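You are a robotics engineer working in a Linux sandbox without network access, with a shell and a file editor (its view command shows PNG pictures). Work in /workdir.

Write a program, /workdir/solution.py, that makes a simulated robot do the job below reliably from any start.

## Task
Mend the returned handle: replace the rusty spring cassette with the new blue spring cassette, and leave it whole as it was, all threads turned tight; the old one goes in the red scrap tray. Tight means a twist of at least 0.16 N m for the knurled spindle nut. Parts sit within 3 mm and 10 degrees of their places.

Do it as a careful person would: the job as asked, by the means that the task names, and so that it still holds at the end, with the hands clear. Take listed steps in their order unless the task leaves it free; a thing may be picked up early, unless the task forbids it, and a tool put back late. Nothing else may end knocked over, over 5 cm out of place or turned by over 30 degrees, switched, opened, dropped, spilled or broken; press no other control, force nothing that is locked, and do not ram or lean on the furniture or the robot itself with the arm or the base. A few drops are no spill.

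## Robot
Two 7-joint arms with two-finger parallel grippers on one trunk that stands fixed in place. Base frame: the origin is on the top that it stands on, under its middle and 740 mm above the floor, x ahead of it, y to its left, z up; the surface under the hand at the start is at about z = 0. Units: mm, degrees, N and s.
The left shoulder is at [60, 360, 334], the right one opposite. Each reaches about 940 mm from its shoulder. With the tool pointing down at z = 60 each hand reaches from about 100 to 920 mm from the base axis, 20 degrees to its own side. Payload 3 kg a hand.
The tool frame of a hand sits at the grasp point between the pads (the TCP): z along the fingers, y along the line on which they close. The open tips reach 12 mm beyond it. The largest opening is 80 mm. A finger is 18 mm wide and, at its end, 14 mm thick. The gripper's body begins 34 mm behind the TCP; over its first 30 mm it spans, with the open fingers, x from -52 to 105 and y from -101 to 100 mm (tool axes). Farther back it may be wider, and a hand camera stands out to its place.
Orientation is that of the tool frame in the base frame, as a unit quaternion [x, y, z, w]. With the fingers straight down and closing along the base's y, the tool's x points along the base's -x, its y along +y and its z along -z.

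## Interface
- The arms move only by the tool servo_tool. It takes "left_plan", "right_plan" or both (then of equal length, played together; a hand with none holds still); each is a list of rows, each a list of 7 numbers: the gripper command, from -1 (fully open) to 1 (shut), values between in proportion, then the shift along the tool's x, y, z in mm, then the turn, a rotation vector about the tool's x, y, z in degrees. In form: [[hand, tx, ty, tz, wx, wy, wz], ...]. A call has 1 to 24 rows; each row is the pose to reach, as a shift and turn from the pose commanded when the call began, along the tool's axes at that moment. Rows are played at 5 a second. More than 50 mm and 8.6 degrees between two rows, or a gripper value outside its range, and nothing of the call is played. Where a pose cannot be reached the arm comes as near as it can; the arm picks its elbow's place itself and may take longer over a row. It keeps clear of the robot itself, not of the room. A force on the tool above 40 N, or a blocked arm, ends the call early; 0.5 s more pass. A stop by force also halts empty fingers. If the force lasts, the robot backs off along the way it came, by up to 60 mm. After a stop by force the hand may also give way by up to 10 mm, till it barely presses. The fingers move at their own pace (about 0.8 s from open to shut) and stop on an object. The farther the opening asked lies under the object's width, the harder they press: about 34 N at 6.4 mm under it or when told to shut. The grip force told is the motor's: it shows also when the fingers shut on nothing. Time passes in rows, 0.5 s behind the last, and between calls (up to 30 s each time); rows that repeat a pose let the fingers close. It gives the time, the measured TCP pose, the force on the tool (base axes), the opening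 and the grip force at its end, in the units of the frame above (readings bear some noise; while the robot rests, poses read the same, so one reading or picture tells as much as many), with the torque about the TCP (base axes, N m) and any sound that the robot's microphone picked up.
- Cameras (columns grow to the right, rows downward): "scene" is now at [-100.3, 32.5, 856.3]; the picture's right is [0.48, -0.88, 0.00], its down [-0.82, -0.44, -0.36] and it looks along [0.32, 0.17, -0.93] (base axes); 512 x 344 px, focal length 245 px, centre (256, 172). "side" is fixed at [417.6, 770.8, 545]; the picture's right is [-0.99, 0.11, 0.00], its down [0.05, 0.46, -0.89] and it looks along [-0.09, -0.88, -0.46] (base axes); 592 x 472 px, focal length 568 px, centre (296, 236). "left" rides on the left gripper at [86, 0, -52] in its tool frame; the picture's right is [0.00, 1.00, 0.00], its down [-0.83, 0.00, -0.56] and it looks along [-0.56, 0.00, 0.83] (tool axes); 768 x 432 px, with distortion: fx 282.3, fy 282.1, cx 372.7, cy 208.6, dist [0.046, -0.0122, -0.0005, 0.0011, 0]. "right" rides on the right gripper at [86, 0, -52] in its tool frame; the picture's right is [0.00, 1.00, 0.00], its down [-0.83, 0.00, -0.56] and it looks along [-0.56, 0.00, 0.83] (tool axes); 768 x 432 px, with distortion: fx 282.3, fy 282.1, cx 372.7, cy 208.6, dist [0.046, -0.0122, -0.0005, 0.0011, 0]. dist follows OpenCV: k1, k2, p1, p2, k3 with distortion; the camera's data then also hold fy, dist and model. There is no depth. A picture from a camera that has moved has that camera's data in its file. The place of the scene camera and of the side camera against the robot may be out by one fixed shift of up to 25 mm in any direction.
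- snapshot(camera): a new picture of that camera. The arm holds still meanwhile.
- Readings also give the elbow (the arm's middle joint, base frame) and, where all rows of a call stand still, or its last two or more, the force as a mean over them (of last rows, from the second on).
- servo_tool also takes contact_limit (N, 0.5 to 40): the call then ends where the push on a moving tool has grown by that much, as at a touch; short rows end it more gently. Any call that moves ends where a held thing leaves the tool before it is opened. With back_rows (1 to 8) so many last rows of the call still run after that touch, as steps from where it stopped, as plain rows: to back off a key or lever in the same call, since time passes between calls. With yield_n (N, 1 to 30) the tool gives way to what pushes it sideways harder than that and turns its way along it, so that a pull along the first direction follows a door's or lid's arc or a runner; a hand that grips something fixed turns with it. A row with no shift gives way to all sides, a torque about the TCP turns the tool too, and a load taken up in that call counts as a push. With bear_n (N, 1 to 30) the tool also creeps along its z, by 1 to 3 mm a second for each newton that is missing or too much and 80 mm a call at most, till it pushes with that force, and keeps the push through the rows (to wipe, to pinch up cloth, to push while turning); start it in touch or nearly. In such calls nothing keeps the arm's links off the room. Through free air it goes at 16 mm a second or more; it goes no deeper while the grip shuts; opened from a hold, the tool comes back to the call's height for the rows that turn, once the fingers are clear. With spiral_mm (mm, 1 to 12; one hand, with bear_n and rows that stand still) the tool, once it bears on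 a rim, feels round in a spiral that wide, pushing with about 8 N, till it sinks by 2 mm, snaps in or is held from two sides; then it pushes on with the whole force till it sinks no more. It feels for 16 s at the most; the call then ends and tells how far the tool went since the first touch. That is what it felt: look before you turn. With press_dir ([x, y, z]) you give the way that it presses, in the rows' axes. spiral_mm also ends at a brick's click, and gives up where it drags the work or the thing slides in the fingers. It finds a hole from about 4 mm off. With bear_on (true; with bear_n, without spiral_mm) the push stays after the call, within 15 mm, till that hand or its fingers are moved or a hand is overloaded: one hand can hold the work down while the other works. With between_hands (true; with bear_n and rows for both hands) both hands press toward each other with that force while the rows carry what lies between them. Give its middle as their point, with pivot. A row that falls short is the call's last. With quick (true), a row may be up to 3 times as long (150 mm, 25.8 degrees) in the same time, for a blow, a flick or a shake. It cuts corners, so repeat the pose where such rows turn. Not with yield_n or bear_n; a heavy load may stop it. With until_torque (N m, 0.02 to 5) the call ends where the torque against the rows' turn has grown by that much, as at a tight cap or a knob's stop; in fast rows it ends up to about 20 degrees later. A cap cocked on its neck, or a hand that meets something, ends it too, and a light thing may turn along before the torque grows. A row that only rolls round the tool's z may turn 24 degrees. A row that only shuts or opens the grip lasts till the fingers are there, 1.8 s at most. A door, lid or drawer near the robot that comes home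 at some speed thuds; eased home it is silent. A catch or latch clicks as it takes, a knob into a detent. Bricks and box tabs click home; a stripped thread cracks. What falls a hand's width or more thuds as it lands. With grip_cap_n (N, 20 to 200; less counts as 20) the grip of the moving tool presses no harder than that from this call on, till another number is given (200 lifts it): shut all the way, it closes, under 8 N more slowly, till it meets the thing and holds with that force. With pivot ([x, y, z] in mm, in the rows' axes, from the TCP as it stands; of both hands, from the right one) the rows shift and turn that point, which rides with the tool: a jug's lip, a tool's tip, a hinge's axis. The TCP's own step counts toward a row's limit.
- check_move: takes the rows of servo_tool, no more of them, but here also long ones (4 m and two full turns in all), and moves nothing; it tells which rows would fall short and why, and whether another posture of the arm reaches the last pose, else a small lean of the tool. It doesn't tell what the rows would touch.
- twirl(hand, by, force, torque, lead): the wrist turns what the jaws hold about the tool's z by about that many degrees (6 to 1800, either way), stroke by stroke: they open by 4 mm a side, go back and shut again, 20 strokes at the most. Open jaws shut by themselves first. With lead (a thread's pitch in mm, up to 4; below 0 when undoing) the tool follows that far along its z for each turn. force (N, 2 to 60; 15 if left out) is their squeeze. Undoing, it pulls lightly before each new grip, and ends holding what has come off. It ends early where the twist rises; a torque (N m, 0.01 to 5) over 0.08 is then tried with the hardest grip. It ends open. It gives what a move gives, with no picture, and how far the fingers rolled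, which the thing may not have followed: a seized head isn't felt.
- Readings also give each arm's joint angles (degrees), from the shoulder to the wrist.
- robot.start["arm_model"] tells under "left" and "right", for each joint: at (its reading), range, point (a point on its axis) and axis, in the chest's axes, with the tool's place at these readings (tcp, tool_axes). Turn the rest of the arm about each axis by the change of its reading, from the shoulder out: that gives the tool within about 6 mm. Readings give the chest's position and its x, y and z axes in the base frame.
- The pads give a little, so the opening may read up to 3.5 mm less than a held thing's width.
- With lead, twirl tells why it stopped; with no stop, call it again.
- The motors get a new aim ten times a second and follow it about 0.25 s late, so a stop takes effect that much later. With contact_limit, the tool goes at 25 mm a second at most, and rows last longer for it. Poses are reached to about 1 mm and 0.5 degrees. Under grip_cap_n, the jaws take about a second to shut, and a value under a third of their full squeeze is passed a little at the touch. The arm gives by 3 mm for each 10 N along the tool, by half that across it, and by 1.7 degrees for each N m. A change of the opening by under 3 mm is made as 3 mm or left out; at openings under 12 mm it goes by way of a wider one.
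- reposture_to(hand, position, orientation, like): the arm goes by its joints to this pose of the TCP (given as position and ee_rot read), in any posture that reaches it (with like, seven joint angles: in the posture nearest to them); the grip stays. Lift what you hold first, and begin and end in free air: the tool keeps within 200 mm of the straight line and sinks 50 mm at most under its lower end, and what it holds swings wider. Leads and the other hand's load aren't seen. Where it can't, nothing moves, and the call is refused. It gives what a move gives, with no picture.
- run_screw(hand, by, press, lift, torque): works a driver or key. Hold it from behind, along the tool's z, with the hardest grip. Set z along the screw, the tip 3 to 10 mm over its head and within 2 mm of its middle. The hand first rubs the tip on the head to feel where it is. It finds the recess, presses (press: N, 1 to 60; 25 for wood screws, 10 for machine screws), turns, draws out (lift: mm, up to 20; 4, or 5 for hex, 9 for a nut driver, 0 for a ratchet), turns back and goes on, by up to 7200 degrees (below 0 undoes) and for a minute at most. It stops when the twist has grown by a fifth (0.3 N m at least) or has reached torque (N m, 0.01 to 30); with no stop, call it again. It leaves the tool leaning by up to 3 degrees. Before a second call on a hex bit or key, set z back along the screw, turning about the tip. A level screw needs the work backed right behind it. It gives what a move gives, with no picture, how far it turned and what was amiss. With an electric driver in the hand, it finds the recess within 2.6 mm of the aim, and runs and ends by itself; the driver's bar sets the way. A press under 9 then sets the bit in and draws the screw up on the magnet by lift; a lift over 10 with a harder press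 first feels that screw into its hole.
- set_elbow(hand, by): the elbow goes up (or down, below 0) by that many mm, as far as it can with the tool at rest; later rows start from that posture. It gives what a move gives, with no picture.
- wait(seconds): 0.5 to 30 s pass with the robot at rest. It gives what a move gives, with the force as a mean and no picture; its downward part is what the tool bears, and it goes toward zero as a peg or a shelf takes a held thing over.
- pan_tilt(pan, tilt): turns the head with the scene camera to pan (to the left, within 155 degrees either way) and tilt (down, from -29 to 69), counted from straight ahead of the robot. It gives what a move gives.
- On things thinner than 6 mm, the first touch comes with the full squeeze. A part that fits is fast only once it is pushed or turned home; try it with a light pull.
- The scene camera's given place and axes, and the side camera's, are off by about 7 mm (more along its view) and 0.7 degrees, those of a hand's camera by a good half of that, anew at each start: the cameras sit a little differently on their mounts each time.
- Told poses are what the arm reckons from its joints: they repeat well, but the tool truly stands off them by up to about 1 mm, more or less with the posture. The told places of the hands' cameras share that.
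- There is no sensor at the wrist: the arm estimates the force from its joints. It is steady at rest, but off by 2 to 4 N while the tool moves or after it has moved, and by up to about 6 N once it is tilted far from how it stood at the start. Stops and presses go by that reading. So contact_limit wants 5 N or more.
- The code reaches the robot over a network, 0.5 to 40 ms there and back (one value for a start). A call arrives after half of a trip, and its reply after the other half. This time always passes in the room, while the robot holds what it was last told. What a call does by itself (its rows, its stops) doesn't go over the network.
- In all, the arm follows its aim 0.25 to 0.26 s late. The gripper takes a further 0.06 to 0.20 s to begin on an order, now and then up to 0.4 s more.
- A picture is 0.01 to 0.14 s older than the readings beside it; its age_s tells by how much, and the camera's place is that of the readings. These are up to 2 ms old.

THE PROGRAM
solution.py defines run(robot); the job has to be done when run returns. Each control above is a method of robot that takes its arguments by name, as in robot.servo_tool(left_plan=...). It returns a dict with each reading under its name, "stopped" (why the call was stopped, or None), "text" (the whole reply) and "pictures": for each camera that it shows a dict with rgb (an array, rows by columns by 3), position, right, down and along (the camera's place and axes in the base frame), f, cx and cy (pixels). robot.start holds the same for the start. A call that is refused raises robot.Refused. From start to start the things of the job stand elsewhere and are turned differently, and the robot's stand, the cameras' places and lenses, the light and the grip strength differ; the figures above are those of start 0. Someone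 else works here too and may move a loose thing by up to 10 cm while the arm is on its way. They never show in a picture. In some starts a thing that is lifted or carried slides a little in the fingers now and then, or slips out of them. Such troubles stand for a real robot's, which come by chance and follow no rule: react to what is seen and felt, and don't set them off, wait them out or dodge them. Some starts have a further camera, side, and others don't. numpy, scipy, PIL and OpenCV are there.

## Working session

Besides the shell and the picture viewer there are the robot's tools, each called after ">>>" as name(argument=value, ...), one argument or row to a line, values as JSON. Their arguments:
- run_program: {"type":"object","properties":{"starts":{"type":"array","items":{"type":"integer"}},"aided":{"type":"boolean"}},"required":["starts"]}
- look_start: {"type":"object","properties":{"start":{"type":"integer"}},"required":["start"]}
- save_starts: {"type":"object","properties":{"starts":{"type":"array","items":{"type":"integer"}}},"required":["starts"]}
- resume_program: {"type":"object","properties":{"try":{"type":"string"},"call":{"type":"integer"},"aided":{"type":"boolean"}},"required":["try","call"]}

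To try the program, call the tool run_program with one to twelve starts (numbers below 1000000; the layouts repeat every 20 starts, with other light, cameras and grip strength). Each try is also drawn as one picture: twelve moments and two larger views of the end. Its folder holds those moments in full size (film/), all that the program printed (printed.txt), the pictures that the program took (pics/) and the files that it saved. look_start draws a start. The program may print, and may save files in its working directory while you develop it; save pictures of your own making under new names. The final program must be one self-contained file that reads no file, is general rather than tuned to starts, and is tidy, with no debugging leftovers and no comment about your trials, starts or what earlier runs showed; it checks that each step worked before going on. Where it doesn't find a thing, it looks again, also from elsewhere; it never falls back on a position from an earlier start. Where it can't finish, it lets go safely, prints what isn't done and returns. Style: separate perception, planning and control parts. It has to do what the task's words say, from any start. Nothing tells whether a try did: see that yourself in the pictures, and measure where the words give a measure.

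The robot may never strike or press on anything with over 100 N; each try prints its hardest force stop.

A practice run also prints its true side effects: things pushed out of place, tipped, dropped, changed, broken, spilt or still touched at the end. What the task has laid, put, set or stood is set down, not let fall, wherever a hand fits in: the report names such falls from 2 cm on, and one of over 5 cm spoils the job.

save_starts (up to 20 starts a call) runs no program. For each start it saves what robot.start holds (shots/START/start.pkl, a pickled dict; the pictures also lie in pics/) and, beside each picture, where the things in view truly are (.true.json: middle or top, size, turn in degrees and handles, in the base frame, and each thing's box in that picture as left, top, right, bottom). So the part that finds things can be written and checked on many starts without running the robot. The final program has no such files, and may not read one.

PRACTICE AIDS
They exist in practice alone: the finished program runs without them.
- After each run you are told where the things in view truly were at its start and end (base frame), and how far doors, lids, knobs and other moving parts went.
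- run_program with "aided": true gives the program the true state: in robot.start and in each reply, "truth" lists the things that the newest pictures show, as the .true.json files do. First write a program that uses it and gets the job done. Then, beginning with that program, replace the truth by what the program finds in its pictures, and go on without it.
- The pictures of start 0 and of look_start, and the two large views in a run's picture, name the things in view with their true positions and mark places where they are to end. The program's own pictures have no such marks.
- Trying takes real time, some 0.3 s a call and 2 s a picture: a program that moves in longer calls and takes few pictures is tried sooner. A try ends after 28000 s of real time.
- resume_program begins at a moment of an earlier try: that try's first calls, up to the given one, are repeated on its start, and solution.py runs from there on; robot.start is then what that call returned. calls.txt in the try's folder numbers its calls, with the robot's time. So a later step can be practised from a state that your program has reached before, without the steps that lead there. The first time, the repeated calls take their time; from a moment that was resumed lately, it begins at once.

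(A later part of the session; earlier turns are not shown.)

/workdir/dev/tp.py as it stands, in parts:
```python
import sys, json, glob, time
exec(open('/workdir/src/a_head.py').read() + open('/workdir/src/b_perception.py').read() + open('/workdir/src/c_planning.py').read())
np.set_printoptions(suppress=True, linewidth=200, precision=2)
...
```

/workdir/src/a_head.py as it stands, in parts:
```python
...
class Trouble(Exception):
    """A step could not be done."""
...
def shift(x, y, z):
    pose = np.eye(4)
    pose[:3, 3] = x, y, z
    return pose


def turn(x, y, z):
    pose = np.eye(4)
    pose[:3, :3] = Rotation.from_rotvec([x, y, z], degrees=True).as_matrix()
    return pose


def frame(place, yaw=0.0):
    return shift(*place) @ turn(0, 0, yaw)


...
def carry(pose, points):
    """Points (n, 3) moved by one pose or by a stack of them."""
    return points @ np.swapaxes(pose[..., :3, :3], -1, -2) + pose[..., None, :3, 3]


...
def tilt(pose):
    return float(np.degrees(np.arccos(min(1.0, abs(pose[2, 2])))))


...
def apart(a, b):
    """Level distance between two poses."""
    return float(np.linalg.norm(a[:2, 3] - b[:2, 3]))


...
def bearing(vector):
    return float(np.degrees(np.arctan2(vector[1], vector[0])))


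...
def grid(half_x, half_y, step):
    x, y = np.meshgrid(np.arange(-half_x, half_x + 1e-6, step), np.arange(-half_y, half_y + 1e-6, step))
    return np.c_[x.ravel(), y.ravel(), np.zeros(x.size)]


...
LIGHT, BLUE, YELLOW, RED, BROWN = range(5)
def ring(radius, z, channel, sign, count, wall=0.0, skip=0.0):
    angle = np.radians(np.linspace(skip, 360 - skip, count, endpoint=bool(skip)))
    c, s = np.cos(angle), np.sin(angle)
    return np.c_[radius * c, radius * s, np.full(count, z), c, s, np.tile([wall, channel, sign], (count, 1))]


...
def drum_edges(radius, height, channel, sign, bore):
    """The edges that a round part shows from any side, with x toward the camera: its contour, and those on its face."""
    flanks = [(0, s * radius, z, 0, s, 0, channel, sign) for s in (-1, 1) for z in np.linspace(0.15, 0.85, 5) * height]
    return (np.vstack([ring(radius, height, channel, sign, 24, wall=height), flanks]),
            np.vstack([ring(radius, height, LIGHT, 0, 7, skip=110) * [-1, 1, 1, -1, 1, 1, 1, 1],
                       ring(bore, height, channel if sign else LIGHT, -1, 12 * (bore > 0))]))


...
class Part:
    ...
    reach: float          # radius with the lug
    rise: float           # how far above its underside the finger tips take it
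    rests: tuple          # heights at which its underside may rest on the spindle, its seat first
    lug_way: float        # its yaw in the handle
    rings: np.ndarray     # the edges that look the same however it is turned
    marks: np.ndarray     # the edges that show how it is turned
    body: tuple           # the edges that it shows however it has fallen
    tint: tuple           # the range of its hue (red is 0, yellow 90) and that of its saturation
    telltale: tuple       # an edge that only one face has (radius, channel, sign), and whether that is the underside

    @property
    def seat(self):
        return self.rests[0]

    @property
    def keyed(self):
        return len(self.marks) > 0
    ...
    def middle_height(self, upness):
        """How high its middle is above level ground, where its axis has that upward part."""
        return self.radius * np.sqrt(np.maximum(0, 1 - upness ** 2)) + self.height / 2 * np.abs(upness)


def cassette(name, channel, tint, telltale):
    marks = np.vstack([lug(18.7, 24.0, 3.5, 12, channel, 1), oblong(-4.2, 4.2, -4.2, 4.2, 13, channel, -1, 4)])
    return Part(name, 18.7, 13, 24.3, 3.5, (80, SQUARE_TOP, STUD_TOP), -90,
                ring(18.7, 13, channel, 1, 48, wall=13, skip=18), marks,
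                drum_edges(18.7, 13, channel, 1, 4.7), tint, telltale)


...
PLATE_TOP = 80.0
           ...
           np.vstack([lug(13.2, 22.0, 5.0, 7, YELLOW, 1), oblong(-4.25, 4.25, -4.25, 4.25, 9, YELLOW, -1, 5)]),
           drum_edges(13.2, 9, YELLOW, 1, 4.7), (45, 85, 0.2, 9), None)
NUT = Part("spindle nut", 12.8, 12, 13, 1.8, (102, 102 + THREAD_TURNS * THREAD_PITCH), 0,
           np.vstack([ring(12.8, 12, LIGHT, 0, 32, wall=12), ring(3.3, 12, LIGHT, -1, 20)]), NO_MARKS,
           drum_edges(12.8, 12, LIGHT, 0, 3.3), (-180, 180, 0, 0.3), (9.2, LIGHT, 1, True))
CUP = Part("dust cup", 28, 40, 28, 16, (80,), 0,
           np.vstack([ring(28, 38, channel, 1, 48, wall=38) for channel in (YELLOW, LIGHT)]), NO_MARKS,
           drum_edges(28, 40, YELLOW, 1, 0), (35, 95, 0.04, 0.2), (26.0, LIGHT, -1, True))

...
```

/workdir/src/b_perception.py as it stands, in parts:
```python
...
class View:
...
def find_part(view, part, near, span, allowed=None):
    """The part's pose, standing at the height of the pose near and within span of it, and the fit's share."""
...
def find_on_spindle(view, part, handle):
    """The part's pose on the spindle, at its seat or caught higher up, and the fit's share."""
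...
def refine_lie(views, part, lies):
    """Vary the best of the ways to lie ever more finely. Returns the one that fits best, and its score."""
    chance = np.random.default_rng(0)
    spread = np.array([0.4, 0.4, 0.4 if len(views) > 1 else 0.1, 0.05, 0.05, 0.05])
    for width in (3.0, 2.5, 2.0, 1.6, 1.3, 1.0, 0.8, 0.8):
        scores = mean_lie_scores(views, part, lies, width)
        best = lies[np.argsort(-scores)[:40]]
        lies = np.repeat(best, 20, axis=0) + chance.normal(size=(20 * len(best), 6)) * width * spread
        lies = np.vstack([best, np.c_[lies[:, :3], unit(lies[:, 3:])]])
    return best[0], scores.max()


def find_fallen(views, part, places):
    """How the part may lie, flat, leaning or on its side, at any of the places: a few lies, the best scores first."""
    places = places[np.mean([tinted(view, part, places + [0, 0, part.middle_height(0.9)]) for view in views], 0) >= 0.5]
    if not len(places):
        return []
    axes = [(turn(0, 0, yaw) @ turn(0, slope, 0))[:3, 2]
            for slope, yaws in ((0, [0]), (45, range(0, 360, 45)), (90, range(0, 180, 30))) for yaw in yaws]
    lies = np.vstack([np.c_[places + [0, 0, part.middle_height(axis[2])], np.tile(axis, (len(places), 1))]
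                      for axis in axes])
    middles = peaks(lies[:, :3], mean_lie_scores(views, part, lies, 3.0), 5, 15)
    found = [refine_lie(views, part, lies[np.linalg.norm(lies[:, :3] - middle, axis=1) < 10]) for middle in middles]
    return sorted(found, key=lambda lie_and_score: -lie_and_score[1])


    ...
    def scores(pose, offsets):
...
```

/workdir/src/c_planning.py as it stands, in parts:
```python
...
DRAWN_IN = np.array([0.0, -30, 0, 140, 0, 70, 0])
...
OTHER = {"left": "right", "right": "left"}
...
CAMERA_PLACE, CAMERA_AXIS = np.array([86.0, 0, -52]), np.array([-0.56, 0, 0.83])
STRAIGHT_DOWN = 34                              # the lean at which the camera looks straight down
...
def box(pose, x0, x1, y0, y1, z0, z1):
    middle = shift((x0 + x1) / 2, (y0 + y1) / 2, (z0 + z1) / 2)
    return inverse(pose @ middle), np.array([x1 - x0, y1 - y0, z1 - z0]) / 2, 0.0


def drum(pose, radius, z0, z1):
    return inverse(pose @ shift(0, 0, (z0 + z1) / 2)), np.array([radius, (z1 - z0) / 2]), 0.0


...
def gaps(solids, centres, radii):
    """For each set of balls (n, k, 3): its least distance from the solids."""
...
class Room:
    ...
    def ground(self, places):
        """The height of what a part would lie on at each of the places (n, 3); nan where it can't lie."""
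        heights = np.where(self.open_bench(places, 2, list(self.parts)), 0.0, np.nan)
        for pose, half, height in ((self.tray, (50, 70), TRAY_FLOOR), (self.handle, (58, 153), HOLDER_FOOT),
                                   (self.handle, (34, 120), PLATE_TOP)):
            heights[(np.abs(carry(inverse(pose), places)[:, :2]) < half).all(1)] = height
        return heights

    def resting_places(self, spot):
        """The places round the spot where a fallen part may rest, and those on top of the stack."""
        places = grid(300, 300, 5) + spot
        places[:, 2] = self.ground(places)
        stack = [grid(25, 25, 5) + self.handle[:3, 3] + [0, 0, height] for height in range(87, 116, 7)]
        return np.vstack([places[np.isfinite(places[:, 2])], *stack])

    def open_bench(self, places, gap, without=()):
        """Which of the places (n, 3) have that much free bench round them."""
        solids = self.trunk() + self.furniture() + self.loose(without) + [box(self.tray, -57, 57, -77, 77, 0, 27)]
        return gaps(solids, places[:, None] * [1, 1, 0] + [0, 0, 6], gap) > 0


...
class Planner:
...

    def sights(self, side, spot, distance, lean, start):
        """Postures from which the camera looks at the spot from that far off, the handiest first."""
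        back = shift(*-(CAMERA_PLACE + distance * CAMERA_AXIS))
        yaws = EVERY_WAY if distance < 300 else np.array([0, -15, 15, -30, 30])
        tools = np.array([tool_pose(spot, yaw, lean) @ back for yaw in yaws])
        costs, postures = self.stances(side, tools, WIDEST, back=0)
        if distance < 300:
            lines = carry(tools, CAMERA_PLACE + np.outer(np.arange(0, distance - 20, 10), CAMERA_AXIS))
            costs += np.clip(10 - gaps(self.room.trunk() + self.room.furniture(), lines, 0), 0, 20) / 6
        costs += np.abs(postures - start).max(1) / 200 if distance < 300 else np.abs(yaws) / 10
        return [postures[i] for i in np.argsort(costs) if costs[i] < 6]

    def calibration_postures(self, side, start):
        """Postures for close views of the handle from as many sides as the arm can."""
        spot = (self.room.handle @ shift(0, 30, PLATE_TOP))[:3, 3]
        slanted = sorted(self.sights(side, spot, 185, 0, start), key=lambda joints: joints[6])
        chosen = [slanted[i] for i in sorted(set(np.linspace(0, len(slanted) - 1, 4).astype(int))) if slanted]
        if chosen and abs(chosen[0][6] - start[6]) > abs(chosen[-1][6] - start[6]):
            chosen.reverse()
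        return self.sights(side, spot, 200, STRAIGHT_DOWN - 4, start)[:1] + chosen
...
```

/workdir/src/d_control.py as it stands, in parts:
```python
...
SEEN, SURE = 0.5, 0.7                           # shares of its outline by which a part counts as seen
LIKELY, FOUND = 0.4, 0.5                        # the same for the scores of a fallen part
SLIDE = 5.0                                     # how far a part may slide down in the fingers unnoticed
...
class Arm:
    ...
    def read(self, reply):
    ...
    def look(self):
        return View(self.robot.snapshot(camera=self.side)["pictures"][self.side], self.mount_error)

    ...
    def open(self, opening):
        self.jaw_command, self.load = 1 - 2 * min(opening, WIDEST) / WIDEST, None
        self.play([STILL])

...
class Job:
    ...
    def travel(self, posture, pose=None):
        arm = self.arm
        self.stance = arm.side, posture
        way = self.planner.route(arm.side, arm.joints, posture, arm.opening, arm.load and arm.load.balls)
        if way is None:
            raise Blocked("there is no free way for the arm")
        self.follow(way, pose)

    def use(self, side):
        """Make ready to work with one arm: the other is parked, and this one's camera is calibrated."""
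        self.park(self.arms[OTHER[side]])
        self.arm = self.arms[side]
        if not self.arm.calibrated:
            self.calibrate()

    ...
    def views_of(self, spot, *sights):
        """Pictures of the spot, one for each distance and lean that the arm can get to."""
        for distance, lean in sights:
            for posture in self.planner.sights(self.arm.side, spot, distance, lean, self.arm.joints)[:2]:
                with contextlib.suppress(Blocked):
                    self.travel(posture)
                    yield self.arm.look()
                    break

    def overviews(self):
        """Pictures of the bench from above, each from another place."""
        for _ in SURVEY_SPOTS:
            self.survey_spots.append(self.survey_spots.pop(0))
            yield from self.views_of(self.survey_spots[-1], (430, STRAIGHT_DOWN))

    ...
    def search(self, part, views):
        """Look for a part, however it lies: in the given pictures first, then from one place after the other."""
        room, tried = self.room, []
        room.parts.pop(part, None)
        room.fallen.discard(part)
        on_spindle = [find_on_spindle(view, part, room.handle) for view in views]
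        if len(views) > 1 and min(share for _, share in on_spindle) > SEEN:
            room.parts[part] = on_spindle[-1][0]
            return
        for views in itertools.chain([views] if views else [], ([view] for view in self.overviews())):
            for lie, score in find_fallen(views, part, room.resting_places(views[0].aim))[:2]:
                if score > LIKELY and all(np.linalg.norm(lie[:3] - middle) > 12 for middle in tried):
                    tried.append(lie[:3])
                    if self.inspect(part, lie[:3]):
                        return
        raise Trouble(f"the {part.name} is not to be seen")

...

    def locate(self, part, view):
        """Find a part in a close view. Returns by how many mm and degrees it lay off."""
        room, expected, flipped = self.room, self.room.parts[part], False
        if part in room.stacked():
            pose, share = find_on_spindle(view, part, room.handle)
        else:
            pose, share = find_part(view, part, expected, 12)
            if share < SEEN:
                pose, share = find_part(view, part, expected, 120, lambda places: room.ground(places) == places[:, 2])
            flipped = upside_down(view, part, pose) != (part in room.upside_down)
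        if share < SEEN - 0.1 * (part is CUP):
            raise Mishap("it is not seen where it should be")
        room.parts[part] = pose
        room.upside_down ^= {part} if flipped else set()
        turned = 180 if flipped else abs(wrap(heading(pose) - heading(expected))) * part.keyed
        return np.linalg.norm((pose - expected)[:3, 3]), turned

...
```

```bash
cd /workdir; grep -E "DROP|RECOVERED|INSPECT|fallen|leg |Stopped|Trying|UPSIDE|Traceback" runs/028_start8/printed.txt | cut -c1-200 | head -70; cat dev/hooks.py; cat dev/lg.sh; cat dev/drops.py
```

```text
  leg dust cup ('left', '(250.3 -70.3 108.0 y105.3 t0.0)', 'aside 0', 'direct', 'cost 1.3') 0.3s
  leg dust cup ('left', '(98.0 -159.1 30.5 y-45.0 t20.0)', 'aside 0', 'direct', 'cost 6.4') 22.5s
DROP dust cup rel [129. 294.   0.]
  fallen dust cup 2 0.79 (363 231 25) t87 b-102 | 0.78 (363 231 26) t87 b-102 | 0.27 (366 239 33) t68 b75 TRUE [363.0, 232.0, 28.0] y-13.0 t90
  fallen dust cup 1 0.79 (364 234 27) t89 b76 | 0.77 (362 234 29) t89 b78 | 0.63 (367 236 19) t18 b-166 TRUE [363.0, 232.0, 28.0] y-13.0 t90
  fallen dust cup 1 0.42 (249 -74 142) t86 b15 | 0.38 (480 -549 34) t53 b-27 | 0.34 (239 -58 115) t76 b-175 TRUE [363.0, 232.0, 28.0] y-13.0 t90
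  INSPECT dust cup 3 0.09 (255 -89 162) t54 b-35 TRUE [363.0, 232.0, 28.0] y-13.0 t90
  fallen dust cup 1 0.33 (229 -66 149) t58 b49 | 0.32 (240 -60 115) t90 b-138 | 0.19 (430 -393 34) t42 b-43 TRUE [363.0, 232.0, 28.0] y-13.0 t90
  fallen dust cup 1 0.81 (364 235 28) t88 b76 | 0.81 (364 235 28) t87 b76 | 0.78 (362 235 34) t59 b93 TRUE [363.0, 232.0, 28.0] y-13.0 t90
  fallen dust cup 1 0.83 (362 235 29) t87 b79 | 0.81 (364 242 20) t13 b99 | 0.38 (269 -7 109) t74 b88 TRUE [363.0, 232.0, 28.0] y-13.0 t90
Stopped the dust cup is not to be seen
  leg spindle n ('left', '(250.3 -70.3 115.8 y0.3 t0.0)', 'aside 0', 'direct', 'cost 1.4') 0.3s
  leg spindle n ('left', '(80.5 -173.6 16.3 y-50.0 t20.0)', 'aside -24', 'direct', 'cost 8.8') 25.5s
  leg spindle n ('left', '(339.1 -356.9 16.3 y-75.0 t20.0)', 'aside 0', 'direct', 'cost 3.1') 0.7s
DROP spindle nut rel [100. 228.   0.]
  fallen spindle n 2 0.41 (299 67 19) t82 b176 | 0.39 (351 200 12) t87 b-9 | 0.29 (278 60 19) t64 b-129 TRUE [350.0, 191.0, 13.0] y0.0 t90
  INSPECT spindle n 3 0.33 (281 55 24) t65 b-64 TRUE [350.0, 191.0, 13.0] y0.0 t90
  fallen spindle n 1 0.87 (250 -76 93) t39 b91 | 0.78 (192 -69 21) t24 b117 | 0.72 (206 61 21) t81 b-178 TRUE [350.0, 191.0, 13.0] y0.0 t90
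  INSPECT spindle n 3 0.52 (255 -73 91) t84 b-42 TRUE [350.0, 191.0, 13.0] y0.0 t90
  leg spindle n None 0.9s
Stopped no arm can carry the spindle nut to its place
  leg stop cam ('left', '(249.8 -69.9 106.8 y-89.7 t0.0)', 'aside 0', 'direct', 'cost 1.4') 0.3s
  leg stop cam ('left', '(81.1 -173.4 16.3 y-49.9 t20.0)', 'aside -23', 'direct', 'cost 8.9') 12.2s
  leg stop cam ('left', '(338.6 -356.1 16.3 y-80.6 t20.0)', 'aside 0', 'direct', 'cost 3.1') 1.7s
DROP stop cam rel [ 98. 268.   0.]
  fallen stop cam 1 0.99 (329 265 5) t9 b-43 | 0.72 (233 543 13) t80 b-169 | 0.71 (234 542 14) t81 b-168 TRUE [329.0, 270.0, 5.0] y-92.0 t180
  fallen stop cam 1 0.98 (253 -44 128) t63 b-18 | 0.97 (241 -20 95) t84 b-179 | 0.97 (260 -19 94) t87 b-178 TRUE [329.0, 270.0, 5.0] y-92.0 t180
  INSPECT stop cam 3  
  INSPECT stop cam 3 0.67 (250 -21 82) t58 b-95 
  leg stop cam None 0.8s
Stopped no arm can carry the stop cam to its place
  leg rusty spr ('left', '(249.8 -69.9 95.5 y-89.7 t0.0)', 'aside 0', 'direct', 'cost 1.4') 0.3s
  leg rusty spr ('left', '(98.5 -158.1 18.0 y-44.5 t20.0)', 'aside 0', 'direct', 'cost 10.7') 13.2s
DROP rusty spring cassette rel [ 33. 328.   0.]
  fallen rusty spr 1 0.94 (268 229 22) t10 b51 | 0.49 (279 226 22) t83 b-109 | 0.41 (78 553 18) t41 b119 TRUE [270.0, 228.0, 11.0] y-26.0 t0
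  fallen rusty spr 1  TRUE [270.0, 228.0, 11.0] y-26.0 t0
  fallen rusty spr 1 0.91 (267 228 22) t31 b166 | 0.89 (270 230 10) t22 b153 | 0.59 (264 225 23) t89 b-120 TRUE [270.0, 228.0, 11.0] y-26.0 t0
  fallen rusty spr 1 0.94 (268 224 21) t9 b86 | 0.94 (267 230 11) t9 b88 | 0.56 (271 230 21) t50 b50 TRUE [270.0, 228.0, 11.0] y-26.0 t0
  fallen rusty spr 1 0.87 (270 228 21) t18 b123 | 0.86 (269 230 11) t15 b4 | 0.65 (271 219 23) t81 b88 TRUE [270.0, 228.0, 11.0] y-26.0 t0
  fallen rusty spr 1  TRUE [270.0, 228.0, 11.0] y-26.0 t0
Stopped the rusty spring cassette is not to be seen
  leg blue spri None 10.8s
  leg blue spri None 10.9s


# ---- dev hooks ----
import time as _time
np.set_printoptions(suppress=True, linewidth=220, precision=2)
_S = dict(n=0, truth={}, t=0)
def _xyz(p): return '(%.1f %.1f %.1f y%.1f t%.1f)' % (*p[:3, 3], heading(p), tilt(p))
def _extra(rep):
    skip = ('time_s', 'left_', 'right_', 'chest', 'head pan', 'right joints', 'left joints')
    s = ' | '.join(l for l in rep['text'].split('\n') if not l.startswith(skip))
    for a, b in (('the force on the tool changed by as much as was asked', 'TOUCH'), ("; the commanded pose now lies on the row's line, as far along as the tool got", ''),
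                 ('; the commanded pose is now the measured one', ''), ('stopped in row ', 'row'), (' (left hand):', ''), (' (right hand):', ''),
                 ('it sank and bears again, or is held from two sides', 'SANK'), (' tool went since the first touch', '')):
        s = s.replace(a, b)
    return s[:200]
class _Spy:
    def __init__(self, robot): self.r = robot; self.start = robot.start; self.Refused = robot.Refused
    def __getattr__(self, control):
        def f(**a):
            side = a.get('hand') or a.get('camera') or ('left' if 'left_plan' in a else 'right')
            try: rep = getattr(self.r, control)(**a)
            except self.Refused as e:
                print('   REFUSED', control, side, np.round(a.get('position', 0)), np.round(a.get('like', 0)), e); raise
            _S['n'] += 1
            if control == 'snapshot':
                _S['truth'] = {t['name']: t for t in rep.get('truth', [])}
                print('   #%d look' % _S['n'], side, {n[:4]: (t['centre'], t['yaw'], t['tilt']) for n, t in _S['truth'].items() if n.split()[-1] in ('cassette', 'cam', 'nut', 'cup') and abs(t['tilt']) > 2} or '')
                return rep
            pose = shift(*rep[side + '_position']); pose[:3, :3] = Rotation.from_quat(rep[side + '_ee_rot']).as_matrix(); q = np.array(rep[side + '_joint angles'])
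            opts = ' '.join('%s=%g' % (k[:6], v) for k, v in a.items() if k not in ('left_plan', 'right_plan', 'hand', 'position', 'orientation', 'like'))
            rows = a.get(side + '_plan')
            print('   #%d %.0fs %s %s %s %s%s f%s op%.1f/%.0f %s' % (_S['n'], rep['time_s'], side[0], control[:5] + (str(len(rows)) if rows else ''), opts, _xyz(pose @ turn(0, 180, 0)),
                  ' q' + str(np.round(q).astype(int).tolist()).replace(' ', '') if control != 'servo_tool' else '', str(np.round(rep[side + '_wrist_force']).astype(int).tolist()).replace(' ', ''), rep[side + '_opening'], rep[side + '_finger_force'], _extra(rep)),
                  ('dq %.0f' % np.abs(q - a['like']).max()) if 'like' in a else '')
            return rep
        return f
def _true(part):
    for n, t in _S['truth'].items():
        if part.name in n: return 'TRUE %s y%s t%s' % (t['centre'], t['yaw'], t['tilt'])
    return ''
_fp = find_part
def find_part(view, part, near, span, *a, **k):
    pose, share = _fp(view, part, near, span, *a, **k)
    if share > .3 or span < 500: print('  find', part.name[:9], span, _xyz(pose), 'share %.2f' % share, _true(part))
    return pose, share
_fs = find_on_spindle
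def find_on_spindle(view, part, handle):
    pose, share = _fs(view, part, handle)
    print('  spindle', part.name[:9], _xyz(pose), 'dz %.1f' % (pose[2, 3] - part.seat), 'share %.2f' % share, _true(part)); return pose, share
_ff = find_fallen
def find_fallen(views, part, places):
    r = _ff(views, part, places)
    print('  fallen' if len(places) != 648 else '  INSPECT', part.name[:9], len(views), ' | '.join('%.2f (%.0f %.0f %.0f) t%.0f b%.0f' % (sc, *l[:3], np.degrees(np.arccos(abs(l[5]))), bearing(l[3:] * np.sign(l[5]))) for l, sc in r[:3 if len(places) != 648 else 1]), _true(part)); return r
_ud = upside_down
def upside_down(view, part, pose):
    r = _ud(view, part, pose)
    if r: print('  UPSIDE DOWN', part.name[:9], _true(part))
    return r
_cal = calibrate
def calibrate(views, handle):
    r = _cal(views, handle); print('  calibrate', len(views), r[0], _xyz(handle), '->', _xyz(r[1]), 'share %.2f' % r[2]); return r
for _n in ('find_handle', 'find_tray', 'find_leaflet'):
    def _w(f, n):
        def g(*a):
            r = f(*a); print('  ' + n, None if r is None else _xyz(r)); return r
        return g
    globals()[_n] = _w(globals()[_n], _n)
_nl = Planner.next_leg
def _next(self, part, goal, fitter):
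    t = _time.process_time(); leg = _nl(self, part, goal, fitter)
    print('  leg', part.name[:9], leg and (leg.side, _xyz(leg.tool(self.room.parts[part]) @ turn(0, 180, 0)), 'aside %.0f' % leg.aside, 'direct' if leg.goal is goal else 'relay' if leg.goal.kind != 'rest' else 'righting, to tilt %.0f' % tilt(leg.goal.places[0]), 'cost %.1f' % leg.cost), '%.1fs' % (_time.process_time() - t)); return leg
Planner.next_leg = _next
_run = run
def run(robot):
    try: _run(_Spy(robot))
    except Exception:
        import traceback; print(traceback.format_exc())
    finally: print('.' * 1500)
#!/bin/bash
# lg.sh RUN FROM_PATTERN N [width] [before]
cd /workdir; grep -v "^\.\.\.\." runs/$1/printed.txt | grep -B${5:-0} -A${3:-30} -m1 -- "$2" | cut -c1-${4:-170}


# ---- dev: forced drops ----
_D = dict(rng=None, count={}, goal=None)
DROP_LIMIT = {'dust cup': 2, 'spindle nut': 2, 'stop cam': 2, 'rusty spring cassette': 2, 'blue spring cassette': 2}
_take0, _lift0 = Job.take, Job.lift
def _take(self, part, leg):
    if _D['rng'] is None: _D['rng'] = np.random.default_rng(int(abs(self.room.handle[:2, 3].sum()) * 1000))
    key = part.name, leg.goal.kind == 'spindle'
    n = _D['count'].get(key, 0); _D['want'] = n < DROP_LIMIT[part.name] and leg.goal.kind != 'aside'; _D['goal'] = leg.goal
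    _D['count'][key] = n + 1
    _take0(self, part, leg)
    if not _D['want']: return
    arm, rng, chain = self.arm, _D['rng'], self.room.chains[self.arm.side]
    grip = arm.load.grip
    _, place, posture = self.planner.best_place(arm.side, part, grip, leg.goal, arm.joints)
    if place is None: return
    above = raised(place @ grip, min(45, CARRY_HEIGHT - place[2, 3]))
    way = self.planner.route(arm.side, arm.joints, chain.solve(above[None], posture[None])[0][0], arm.opening, arm.load.balls)
    if way is None: return
    stops = [arm.joints] + way
    poses = chain.forward(np.vstack([np.linspace(a, b, 200) for a, b in zip(stops, stops[1:])]))[0]
    rows = [poses[0]]
    for p in poses:
        d = inverse(rows[-1]) @ p
        if np.linalg.norm(d[:3, 3]) > (10 if len(rows) < 2 or part in (NUT, CAM) else 20) or np.linalg.norm(rotation_vector(d)) > 7: rows.append(p)
    rows = rows[1:22]
    if len(rows) < 2: return
    k = int(rng.integers(0, min(len(rows), 14)))
    if leg.goal.kind == 'spindle' and len(rows) < 21: k = int(rng.integers(max(0, len(rows) - 10), len(rows)))
    rows = rows[:k + 3]
    steps = [inverse(arm.aim) @ r for r in rows]
    op = 1 - 2 * min(part.opening, WIDEST) / WIDEST
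    plan = [[1.0 if i < k else op, *s[:3, 3], *rotation_vector(s)] for i, s in enumerate(steps)]
    arm.load = None; arm.jaw_command = op
    arm.call('servo_tool', **{arm.side + '_plan': np.array(plan).tolist()}); arm.aim = arm.pose
    print('DROP', part.name, 'at', _xyz(rows[k] @ inverse(grip)), 'rel', (rows[k][:2, 3] - self.room.handle[:2, 3]).round())
    _D['report'] = part
    raise Mishap('forced drop')
Job.take = _take
_search0 = Job.search
def _search(self, part, *a, **k):
    try: return _search0(self, part, *a, **k)
    finally:
        if _D.get('report') is part:
            _D['report'] = None; h = self.room.handle[:3, 3]
            t = [t for n, t in _S['truth'].items() if part.name in n]
            print('LANDED', part.name, t and ((np.array(t[0]['centre']) - h).round(), 'tilt', t[0]['tilt']), 'found', part in self.room.parts and ((self.room.parts[part][:3, 3] - h).round(), round(tilt(self.room.parts[part]))))
Job.search = _search
```

```bash
cd /workdir; cat dev/e13.py; dev/lg.sh 028_start8 "DROP dust cup" 30 190 3; echo; dev/lg.sh 028_start1 "DROP blue spring cassette rel .-139" 30 190 3
```

```text
# ---- dev: lay parts on their sides, let the program recover ----
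def _exp(robot):
    job = Job(robot); plan = job.planner; room = job.room
    job.survey()
    rng = np.random.default_rng(int(abs(room.handle[:2, 3].sum()) * 1000))
    for part in (CUP, NUT, CAM, OLD, NEW):
        try:
            if part is not NEW: job.bring(part, plan.bench)
            for rep in range(2):
                global LEANS
                keep, LEANS = LEANS, (-20,)
                try: leg = job.approach(part, plan.bench(part))
                except Trouble: LEANS = keep; continue
                LEANS = keep
                job.take(part, leg); arm = job.arm; grip = arm.load.grip
                for _ in range(60):
                    onplate = part in (NUT, CAM) and rep == 0
                    spot = (room.handle @ shift(rng.uniform(-15, 15), rng.uniform(35, 65) * rng.choice([-1, 1]), 0))[:3, 3] if onplate else room.handle[:3, 3] + [rng.uniform(-170, 170), rng.uniform(-300, 330), 0]
                    g = room.ground(spot[None])[0]
                    if np.isnan(g) or (g > 5) != onplate or (not onplate and g == 0 and not room.open_bench(spot[None], part.reach + 5)[0]): continue
                    tools = np.array([tool_pose(spot + [0, 0, g + (22 if onplate else 36)], y, 60) for y in EVERY_WAY])
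                    c, q = plan.stances(arm.side, tools, part.opening, part)
                    if c.min() < 6: break
                else:
                    job.put(plan.bench(part)); continue
                i = c.argmin()
                job.travel(q[i], tools[i] @ shift(0, 0, -HOVER)); arm.move(tools[i], step=10, contact_limit=8)
                arm.open(part.opening); print('DROP', part.name, 'rel', (spot - room.handle[:3, 3]).round())
                job.recover(part)
                job.bring(part, plan.bench)
                print('RECOVERED', part.name, _true(part))
        except Trouble as m:
            print('Stopped', m); room.parts.pop(part, None); job.withdraw()
            if part in (NUT, CAM): continue
    job.withdraw()
_run = _exp
   #55 116s l repos  (362.5 160.7 73.6 y-105.0 t60.2) q[58,25,-4,137,-44,71,-16] f[1,-1,-1] op55.5/43  dq 2
   #56 120s l servo8 contac=8 (378.7 223.2 35.6 y-105.1 t60.2) f[1,0,-2] op55.5/43  
   #57 120s l servo1  (378.8 223.2 36.1 y-105.1 t60.2) f[2,0,-2] op76.6/0  
DROP dust cup rel [129. 294.   0.]
   #58 121s l servo1  (378.8 223.2 36.1 y-105.1 t60.2) f[2,0,-2] op76.6/0  
   #59 122s l servo4  (362.0 160.4 74.0 y-105.1 t60.2) f[3,1,-2] op76.6/0  
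   #60 124s l repos  (362.1 159.8 150.2 y-104.9 t60.1) q[57,12,-3,140,-43,79,-22] f[2,0,0] op76.6/0  dq 1
   #61 125s l repos  (389.3 182.7 199.2 y-74.8 t34.1) q[47,-2,-9,141,-21,70,-25] f[0,-1,-2] op76.6/0  dq 4
   #62 look left {'dust': ([363.0, 232.0, 28.0], -13.0, 90)}
   #63 127s l repos  (388.5 259.8 199.7 y-105.1 t9.9) q[64,-30,-47,161,-43,50,-53] f[0,0,-1] op76.6/0  dq 1
   #64 look left {'dust': ([363.0, 232.0, 28.0], -13.0, 90)}
  spindle dust cup (250.3 -70.3 80.0 y0.3 t0.0) dz 0.0 share 0.00 TRUE [363.0, 232.0, 28.0] y-13.0 t90
  spindle dust cup (250.3 -70.3 80.0 y0.3 t0.0) dz 0.0 share 0.00 TRUE [363.0, 232.0, 28.0] y-13.0 t90
  fallen dust cup 2 0.79 (363 231 25) t87 b-102 | 0.78 (363 231 26) t87 b-102 | 0.27 (366 239 33) t68 b75 TRUE [363.0, 232.0, 28.0] y-13.0 t90
   #65 131s l repos  (351.4 189.6 134.1 y-105.0 t34.4) q[50,-3,-8,156,-41,52,-30] f[2,0,0] op76.6/0  dq 1
   #66 look left {'dust': ([363.0, 232.0, 28.0], -13.0, 90)}
   #67 132s l repos  (358.9 203.9 223.0 y-42.7 t29.8) q[36,-11,-2,146,-13,73,-4] f[-1,0,-2] op76.6/0  dq 1
   #68 134s l repos  (332.1 170.1 339.5 y-0.2 t33.8) q[24,-19,2,136,14,94,22] f[-2,2,-2] op76.6/0  dq 1
   #69 look left {'dust': ([363.0, 232.0, 28.0], -13.0, 90)}
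  fallen dust cup 1 0.79 (364 234 27) t89 b76 | 0.77 (362 234 29) t89 b78 | 0.63 (367 236 19) t18 b-166 TRUE [363.0, 232.0, 28.0] y-13.0 t90
   #70 136s l repos  (394.8 -51.6 370.8 y0.1 t31.7) q[38,10,5,99,20,96,41] f[-1,2,-2] op76.6/0  dq 1
   #71 138s l repos  (331.8 -269.9 339.2 y-0.1 t34.0) q[53,39,8,62,24,97,59] f[0,0,-2] op76.6/0  dq 1
   #72 look left {'dust': ([363.0, 232.0, 28.0], -13.0, 90)}
  fallen dust cup 1 0.42 (249 -74 142) t86 b15 | 0.38 (480 -549 34) t53 b-27 | 0.34 (239 -58 115) t76 b-175 TRUE [363.0, 232.0, 28.0] y-13.0 t90
   #73 141s l repos  (278.9 -104.2 251.1 y-44.9 t34.0) q[58,19,4,103,8,90,14] f[0,-2,-2] op76.6/0  dq 2
   #74 look left {'dust': ([363.0, 232.0, 28.0], -13.0, 90)}
   #75 143s l repos  (240.9 -60.5 258.2 y-60.2 t4.8) q[60,-7,6,138,2,54,5] f[0,1,-1] op76.6/0  dq 6
   #76 look left {'dust': ([363.0, 232.0, 28.0], -13.0, 90)}
   #77 144s l repos  (241.1 -60.6 258.1 y-60.1 t4.8) q[60,-7,6,138,2,54,5] f[0,1,-1] op76.6/0  dq 6
   #78 look left {'dust': ([363.0, 232.0, 28.0], -13.0, 90)}
  INSPECT dust cup 3 0.09 (255 -89 162) t54 b-35 TRUE [363.0, 232.0, 28.0] y-13.0 t90
   #79 146s l repos  (192.5 -130.2 339.5 y-0.1 t34.0) q[58,1,6,117,31,80,54] f[-2,0,-2] op76.6/0  dq 2
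   #80 look left {'dust': ([363.0, 232.0, 28.0], -13.0, 90)}
  fallen dust cup 1 0.33 (229 -66 149) t58 b49 | 0.32 (240 -60 115) t90 b-138 | 0.19 (430 -393 34) t42 b-43 TRUE [363.0, 232.0, 28.0] y-13.0 t90

   #503 1020s l repos  (177.6 187.7 73.6 y-74.9 t60.0) q[63,18,1,150,-10,72,-2] f[-1,-1,2] op36.9/40  dq 2
   #504 1024s l servo8 contac=8 (160.4 250.2 36.3 y-74.8 t60.1) f[-1,-2,0] op36.9/40  
   #505 1025s l servo1  (160.4 250.2 36.3 y-74.7 t60.2) f[0,-2,0] op57.8/0  
DROP blue spring cassette rel [-139.  270.    0.]
   #506 1025s l servo1  (160.4 250.2 36.3 y-74.7 t60.2) f[0,-2,0] op57.8/0  
   #507 1026s l servo3  (177.3 187.3 73.5 y-74.8 t60.1) f[-2,-1,2] op57.8/0  
   #508 1029s l repos  (192.6 -130.5 339.7 y-0.1 t33.8) q[59,1,5,117,30,80,54] f[1,1,-1] op57.8/0  dq 0
   #509 look left {'blue': ([159.0, 255.0, 22.0], 102.0, 90), 'rust': ([268.0, 285.0, 11.0], 83.0, 180)}
  fallen blue spri 1 0.23 (-47 33 18) t41 b-25 | 0.22 (-112 8 18) t26 b-176 | 0.18 (-99 71 19) t61 b158 TRUE [159.0, 255.0, 22.0] y102.0 t90
   #510 1032s l repos  (192.4 129.9 339.6 y0.2 t34.0) q[40,-37,2,152,23,92,37] f[0,1,1] op57.8/0  dq 1
   #511 look left {'blue': ([159.0, 255.0, 22.0], 102.0, 90), 'knur': ([157.0, 272.0, 13.0], -166.0, 90), 'rust': ([268.0, 285.0, 11.0], 83.0, 180)}
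  fallen blue spri 1 1.00 (158 260 19) t74 b103 | 1.00 (158 260 18) t74 b105 | 0.36 (170 264 20) t72 b92 TRUE [159.0, 255.0, 22.0] y102.0 t90
   #512 1034s l repos  (331.9 -60.0 339.1 y0.1 t34.0) q[42,5,6,111,24,88,42] f[0,2,1] op57.8/0  dq 3
   #513 look left {'blue': ([159.0, 255.0, 22.0], 102.0, 90), 'rust': ([268.0, 285.0, 11.0], 83.0, 180)}
  fallen blue spri 1 0.18 (164 247 6) t22 b92 TRUE [159.0, 255.0, 22.0] y102.0 t90
   #514 1036s l repos  (332.0 170.3 339.1 y-0.2 t33.9) q[24,-19,2,136,14,94,22] f[1,0,-1] op57.8/0  dq 0
   #515 look left {'blue': ([159.0, 255.0, 22.0], 102.0, 90), 'knur': ([157.0, 272.0, 13.0], -166.0, 90), 'rust': ([268.0, 285.0, 11.0], 83.0, 180)}
  fallen blue spri 1 1.00 (156 258 19) t76 b97 | 0.83 (153 261 19) t78 b95 | 0.41 (163 260 19) t80 b85 TRUE [159.0, 255.0, 22.0] y102.0 t90
   #516 1039s l repos  (395.0 -51.6 370.9 y0.3 t31.8) q[38,10,5,99,20,95,41] f[1,0,0] op57.8/0  dq 1
   #517 1041s l repos  (331.8 -270.0 339.1 y-0.1 t34.1) q[52,40,10,62,23,97,60] f[1,1,0] op57.8/0  dq 4
   #518 look left {'blue': ([159.0, 255.0, 22.0], 102.0, 90), 'rust': ([268.0, 285.0, 11.0], 83.0, 180)}
  fallen blue spri 1  TRUE [159.0, 255.0, 22.0] y102.0 t90
Stopped the blue spring cassette is not to be seen
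   #519 1042s l servo1  (332.1 -269.7 339.5 y-0.2 t34.1) f[1,1,0] op57.8/0  
   #520 1044s l repos  (289.7 -147.6 404.7 y0.6 t14.8) q[54,5,8,101,12,83,60] f[1,-1,0] op57.8/0  dq 3
   #521 1046s l repos  (245.1 16.7 388.2 y-2.1 t0.4) q[62,-30,0,140,0,70,60] f[0,0,1] op57.8/0  dq 0
   #522 1047s l repos  (462.7 172.0 389.8 y12.4 t11.4) q[52,-23,-28,132,1,68,38] f[1,1,1] op57.8/0  dq 3
   #523 1050s l repos  (548.8 468.7 362.4 y30.5 t14.5) q[47,-16,-60,123,1,67,19] f[1,1,1] op57.8/0  dq 1
   #524 1051s l repos  (412.0 786.5 354.6 y49.9 t10.2) q[40,-10,-90,115,0,65,0] f[2,0,1] op57.8/0  dq 0
   #525 1052s l servo1  (412.3 786.3 355.0 y49.8 t10.1) f[2,0,0] op57.8/0  
   #526 1053s l repos  (412.4 786.2 355.0 y49.8 t10.1) q[40,-10,-90,115,0,65,0] f[2,1,0] op57.8/0  dq 0
```

```bash
cd /workdir; cp -r src bak/src_028; python - <<'E'
import re
def sub(path, old, new):
    s = open(path).read(); assert s.count(old) == 1, (path, old, s.count(old)); open(path, 'w').write(s.replace(old, new))
P, C, B, H = 'src/c_planning.py', 'src/d_control.py', 'src/b_perception.py', 'src/a_head.py'
sub(P, '''    def sights(self, side, spot, distance, lean, start):
        """Postures from which the camera looks at the spot from that far off, the handiest first."""
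''', '''    def sights(self, side, spot, distance, lean, start, taken=()):
        """Postures from which the camera looks at the spot from that far off.

        The handiest come first, and those with the camera near one of the places already taken last.
        """
''')
sub(P, '''        costs += np.abs(postures - start).max(1) / 200 if distance < 300 else np.abs(yaws) / 10
        return [postures[i] for i in np.argsort(costs) if costs[i] < 6]
''', '''        costs += np.abs(postures - start).max(1) / 200 if distance < 300 else np.abs(yaws) / 10
        cameras = carry(tools, CAMERA_PLACE[None])[:, 0]
        sameness = sum(np.maximum(0, 3 - np.linalg.norm(cameras - place, axis=1) / 50) for place in taken)
        return [postures[i] for i in np.argsort(costs + sameness) if costs[i] < 6]

    def onlooker(self, spot, side):
        """The arm that gets a close look at the spot from more sides; the given one unless it is much worse."""
        ways = {name: len(self.sights(name, spot, 200, 5, DRAWN_IN)) for name in OTHER}
        return side if ways[side] >= min(5, ways[OTHER[side]]) else OTHER[side]
''')
sub(P, '''    def open_bench(self, places, gap, without=()):''', '''    def has_room(self, part, pose):
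        """Whether the part can be at that pose without reaching into the bench, the plate or another part."""
        solids = [box(self.handle, -900, 900, -900, 900, -90, 0), box(self.handle, -32, 32, -120, 120, 50, PLATE_TOP)]
        solids += [drum(there, other.radius, -20, other.height) for other, there in self.parts.items()]
        rims = np.vstack([ring(part.radius, z, LIGHT, 0, 12)[:, :3] for z in (0, part.height)])
        return gaps(solids, carry(pose, rims)[None], 0)[0] > -4

    def open_bench(self, places, gap, without=()):''')
sub(B, '''    """How the part may lie, flat, leaning or on its side, at any of the places: a few lies, the best scores first."""''',
 '''    """How the part may lie, flat, leaning or on its side, at any of the places: a few poses with their scores."""''')
sub(B, '''    return sorted(found, key=lambda lie_and_score: -lie_and_score[1])
''', '''    return sorted(found, key=lambda pose_and_score: -pose_and_score[1])
''')
sub(B, '''Returns the one that fits best, and its score."""''', '''Returns the pose that fits best, and its score."""''')
sub(B, '''    return best[0], scores.max()
''', '''    middle, axis = best[0, :3], best[0, 3:] * np.sign(best[0, 5])
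    slope = np.degrees(np.arccos(axis[2]))
    return frame(middle, bearing(axis)) @ turn(0, slope, 0) @ shift(0, 0, -part.height / 2), scores.max()
''')
sub(C, '''        """Pictures of the spot, one for each distance and lean that the arm can get to."""
        for distance, lean in sights:
            for posture in self.planner.sights(self.arm.side, spot, distance, lean, self.arm.joints)[:2]:
                with contextlib.suppress(Blocked):
                    self.travel(posture)
                    yield self.arm.look()
                    break
''', '''        """Pictures of the spot, one for each distance and lean, or as near to them as the arm can get."""
        def postures(distance, lean):
            for farther, steeper in itertools.product((0, 45, 90), (0, 12, -12)):
                yield from self.planner.sights(arm.side, spot, distance + farther, lean + steeper, arm.joints, taken)[:2]

        arm, taken = self.arm, []
        for sight in sights:
            for posture in itertools.islice(postures(*sight), 2):
                with contextlib.suppress(Blocked):
                    self.travel(posture)
                    view = arm.look()
                    taken.append(view.place)
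                    yield view
                    break
''')
s = open(C).read()
a, b = s.index('        for views in itertools.chain([views] if views else []'), s.index('    def locate(self, part, view):')
s = s[:a] + '''        best = 0.0, None, None
        for views in itertools.chain([views] if views else [], ([view] for view in self.overviews())):
            found = find_fallen(views, part, room.resting_places(views[0].aim))
            for middle in [part.middle(pose) for pose, score in found if score > LIKELY and room.has_room(part, pose)][:2]:
                if best[0] < part.plain and all(np.linalg.norm(middle - other) > 12 for other in tried):
                    tried.append(middle)
                    best = max(best, self.inspect(part, middle), key=lambda seen: seen[0])
            if best[0] >= part.plain:
                break
        if best[0] < 0.8 * part.plain:
            raise Trouble(f"the {part.name} is not to be seen")
        self.note(part, *best[1:])

    def inspect(self, part, middle):
        """Take a close look at what may be the part. Returns the score, its pose and the pictures."""
        self.use(self.planner.onlooker(middle, self.arm.side))
        views = list(self.views_of(middle, (200, STRAIGHT_DOWN), (200, 5), (200, 5)))
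        places = np.vstack([grid(16, 16, 4) + middle + [0, 0, rise - part.middle_height(0.9)] for rise in range(-12, 17, 4)])
        found = find_fallen(views, part, places) if len(views) > 1 else []
        return next(((score, pose, views) for pose, score in found if self.room.has_room(part, pose)), (0.0, None, None))

    def note(self, part, pose, views):
        """Take down how a part lies that has been found: flat on something known, or else as fallen."""
        room, middle, slope = self.room, part.middle(pose), tilt(pose)
        if slope < 15:
            pose = frame(middle - [0, 0, part.height / 2])
        level = frame((*pose[:2, 3], room.ground(middle[None])[0]))
        if apart(pose, room.handle) < 4:
            level, share = find_on_spindle(views[-1], part, room.handle)
        else:
            level, share = find_part(views[0], part, level, 3) if np.isfinite(level).all() else (pose, 0)
        if slope < 10 and share > SEEN and abs(level[2, 3] - pose[2, 3]) < 2.5:
            room.parts[part] = level
        else:
            room.parts[part] = pose
            room.fallen.add(part)

''' + s[b:]
open(C, 'w').write(s)
sub(C, "LIKELY, FOUND = 0.4, 0.5                        # the same for the scores of a fallen part", "LIKELY = 0.35                                   # the score at which something is worth a close look")
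sub(H, '''    telltale: tuple       # an edge''', '''    plain: float          # the score by which it is plainly known then
    telltale: tuple       # an edge''')
sub(H, "drum_edges(18.7, 13, channel, 1, 4.7), tint, telltale)", "drum_edges(18.7, 13, channel, 1, 4.7), tint, 0.8, telltale)")
sub(H, "(45, 85, 0.2, 9), None)", "(45, 85, 0.2, 9), 0.85, None)")
sub(H, "(-180, 180, 0, 0.3), (9.2", "(-180, 180, 0, 0.3), 0.6, (9.2")
sub(H, "(35, 95, 0.04, 0.2), (26.0", "(35, 95, 0.04, 0.2), 0.5, (26.0")
sub('dev/hooks.py', """' | '.join('%.2f (%.0f %.0f %.0f) t%.0f b%.0f' % (sc, *l[:3], np.degrees(np.arccos(abs(l[5]))), bearing(l[3:] * np.sign(l[5]))) for l, sc in r[:3 if len(places) != 648 else 1])""",
 """' | '.join('%.2f (%.0f %.0f %.0f) t%.0f b%.0f' % (sc, *part.middle(l), tilt(l), bearing(l[:3, 2])) for l, sc in r[:3 if len(places) != 648 else 2])""")
E
dev/mk.sh dev/drops.py; python -c "import solution"; cat dev/sum.sh
```

```text
1866 solution.py
#!/bin/bash
# sum.sh RUNPREFIX
cd /workdir; for d in $(ls -d runs/$1_* | sort -V); do echo "== $d done $(grep -c ^Done $d/printed.txt) calls $(wc -l < $d/calls.txt) relays $(grep -c "'relay'" $d/printed.txt)"; awk '/#[0-9]+ /{match($0,/#[0-9]+/); n=substr($0,RSTART,RLENGTH)} /Trying again|Stopped|REFUSED|Traceback|Error|look (left|right) \{/{print "   " n, $0}' $d/printed.txt | sed 's/ Trying again.//; s/ spring cassette//' | cut -c1-170 | head -${2:-12}; done
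```

>>> run_program(
  starts=[5,12],
  aided=true,
)

```text
start 5: the program ran to its end; ended at 90 s after 60 calls; force stops 0; side effects: none; picture: runs/029_start5/film.png
truly, at the start (base frame, mm): blue spring cassette middle [192.0, -250.0, 7.0], turned -164.0 degrees; dust cup middle [250.0, 80.0, 100.0], turned -90.0 degrees; red scrap tray top [240.0, 360.0, 4.0], turned -90.0 degrees; returns carton middle [570.0, 510.0, 65.0], turned -88.0 degrees; handle leaflet middle [460.0, 124.0, 133.0], turned -90.0 degrees; foam block middle [820.0, 440.0, 130.0]; red scrap tray middle [240.0, 360.0, 13.0], turned -90.0 degrees
truly, at the end (base frame, mm): blue spring cassette middle [192.0, -250.0, 7.0], turned -164.0 degrees; dust cup middle [250.0, 80.0, 100.0], turned -90.0 degrees; red scrap tray top [240.0, 360.0, 4.0], turned -90.0 degrees; returns carton middle [570.0, 510.0, 65.0], turned -88.0 degrees
 q[42,5,6,111,24,89,42] f[0,0,0] op80.0/0  dq 3
   #55 look left 
  fallen blue spri 1 0.96 (193 -250 7) t25 b64 | 0.94 (196 -243 18) t13 b2 | 0.58 (188 -237 20) t80 b-49 TRUE [192.0, -250.0, 7.0] y-164.0 t0
Stopped: the blue spring cassette is not to be seen. Not done: find the handle, the tray and the new cassette; take off the dust cup; take off the nut; take off the stop cam; put the rusty cassette in the scrap tray; fit the blue cassette; fit the stop cam; fit the nut and turn it tight; press on the dust cup.
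   #56 83s l servo1  (332.2 -59.9 339.1 y-0.1 t33.8) f[0,0,0] op80.0/0  
   #57 85s l repos  (323.3 71.9 387.9 y-5.5 t0.2) q[46,-30,2,140,1,70,41] f[0,0,-1] op80.0/0  dq 2
   #58 86s l repos  (488.3 239.9 389.9 y10.2 t11.3) q[42,-23,-28,132,1,68,27] f[0,0,-1] op80.0/0  dq 3
   #59 89s l repos  (538.4 507.5 362.0 y29.5 t14.4) q[40,-15,-58,123,2,67,13] f[-1,0,0] op80.0/0  dq 3
   #60 90s l repos  (412.8 785.8 355.2 y49.7 t10.1) q[39,-10,-89,115,0,65,0] f[0,0,0] op80.0/0  dq 1
............................................................................................................................................................................................................................................................................................................................................................................................................................................................................................................................................................................................................................................................................................................................................................................................................................................................................................................................................................................................................................................................................................................................................................................................................................................................................................................................................................................................................................................................................................................................................................

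start 12: the program ran to its end; ended at 654 s after 270 calls; force stops 0; side effects: none; picture: runs/029_start12/film.png
truly, at the start (base frame, mm): blue spring cassette middle [396.0, 30.0, 7.0], turned 148.0 degrees; dust cup middle [300.0, -20.0, 100.0], turned -90.0 degrees; red scrap tray top [290.0, 260.0, 4.0], turned -90.0 degrees; handle leaflet middle [576.0, -1.0, 133.0], turned -80.0 degrees; returns carton middle [620.0, 410.0, 65.0], turned -88.0 degrees; foam block middle [870.0, 340.0, 130.0]; test bin middle [620.0, -500.0, 38.0], turned -93.0 degrees
truly, at the end (base frame, mm): blue spring cassette middle [396.0, 30.0, 7.0], turned 148.0 degrees; stop cam middle [300.0, -15.0, 98.0], turned -90.0 degrees; knurled spindle nut middle [305.0, 20.0, 93.0], turned 164.0 degrees; dust cup middle [139.0, 81.0, 20.0], turned 18.0 degrees; rusty spring cassette middle [300.0, -22.0, 87.0], turned -90.0 degrees; red scrap tray top [290.0, 260.0, 4.0], turned -90.0 degrees
 (272.2 -30.1 223.6 y44.8 t5.0) q[56,-9,4,147,8,41,99] f[0,-2,1] op45.5/0  dq 3
   #265 look left {'knur': ([305.0, 20.0, 93.0], 164.0, 90)}
   #266 645s l repos  (275.8 -4.9 223.2 y-60.2 t4.8) q[60,-9,-1,146,0,48,0] f[1,-2,0] op45.5/0  dq 1
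   #267 look left {'knur': ([305.0, 20.0, 93.0], 164.0, 90)}
  INSPECT spindle n 3 0.44 (302 -20 102) t66 b150 | 0.41 (295 -26 115) t81 b39 TRUE [305.0, 20.0, 93.0] y164.0 t90
LANDED spindle nut (array([ 5., 40., 93.]), 'tilt', 90) found False
Stopped: the spindle nut is not to be seen. Not done: take off the nut; take off the stop cam; put the rusty cassette in the scrap tray; fit the blue cassette; fit the stop cam; fit the nut and turn it tight; press on the dust cup.
   #268 648s l servo1  (275.7 -5.0 223.2 y-60.1 t4.8) f[1,-2,0] op45.5/0  
   #269 651s l repos  (554.6 311.8 306.7 y-5.5 t6.6) q[46,-9,-42,130,1,57,-1] f[2,-1,0] op45.5/0  dq 4
   #270 654s l repos  (414.1 785.2 355.1 y49.9 t9.8) q[40,-10,-90,115,0,65,0] f[0,0,-1] op45.5/0  dq 0
............................................................................................................................................................................................................................................................................................................................................................................................................................................................................................................................................................................................................................................................................................................................................................................................................................................................................................................................................................................................................................................................................................................................................................................................................................................................................................................................................................................................................................................................................................................................................................
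```

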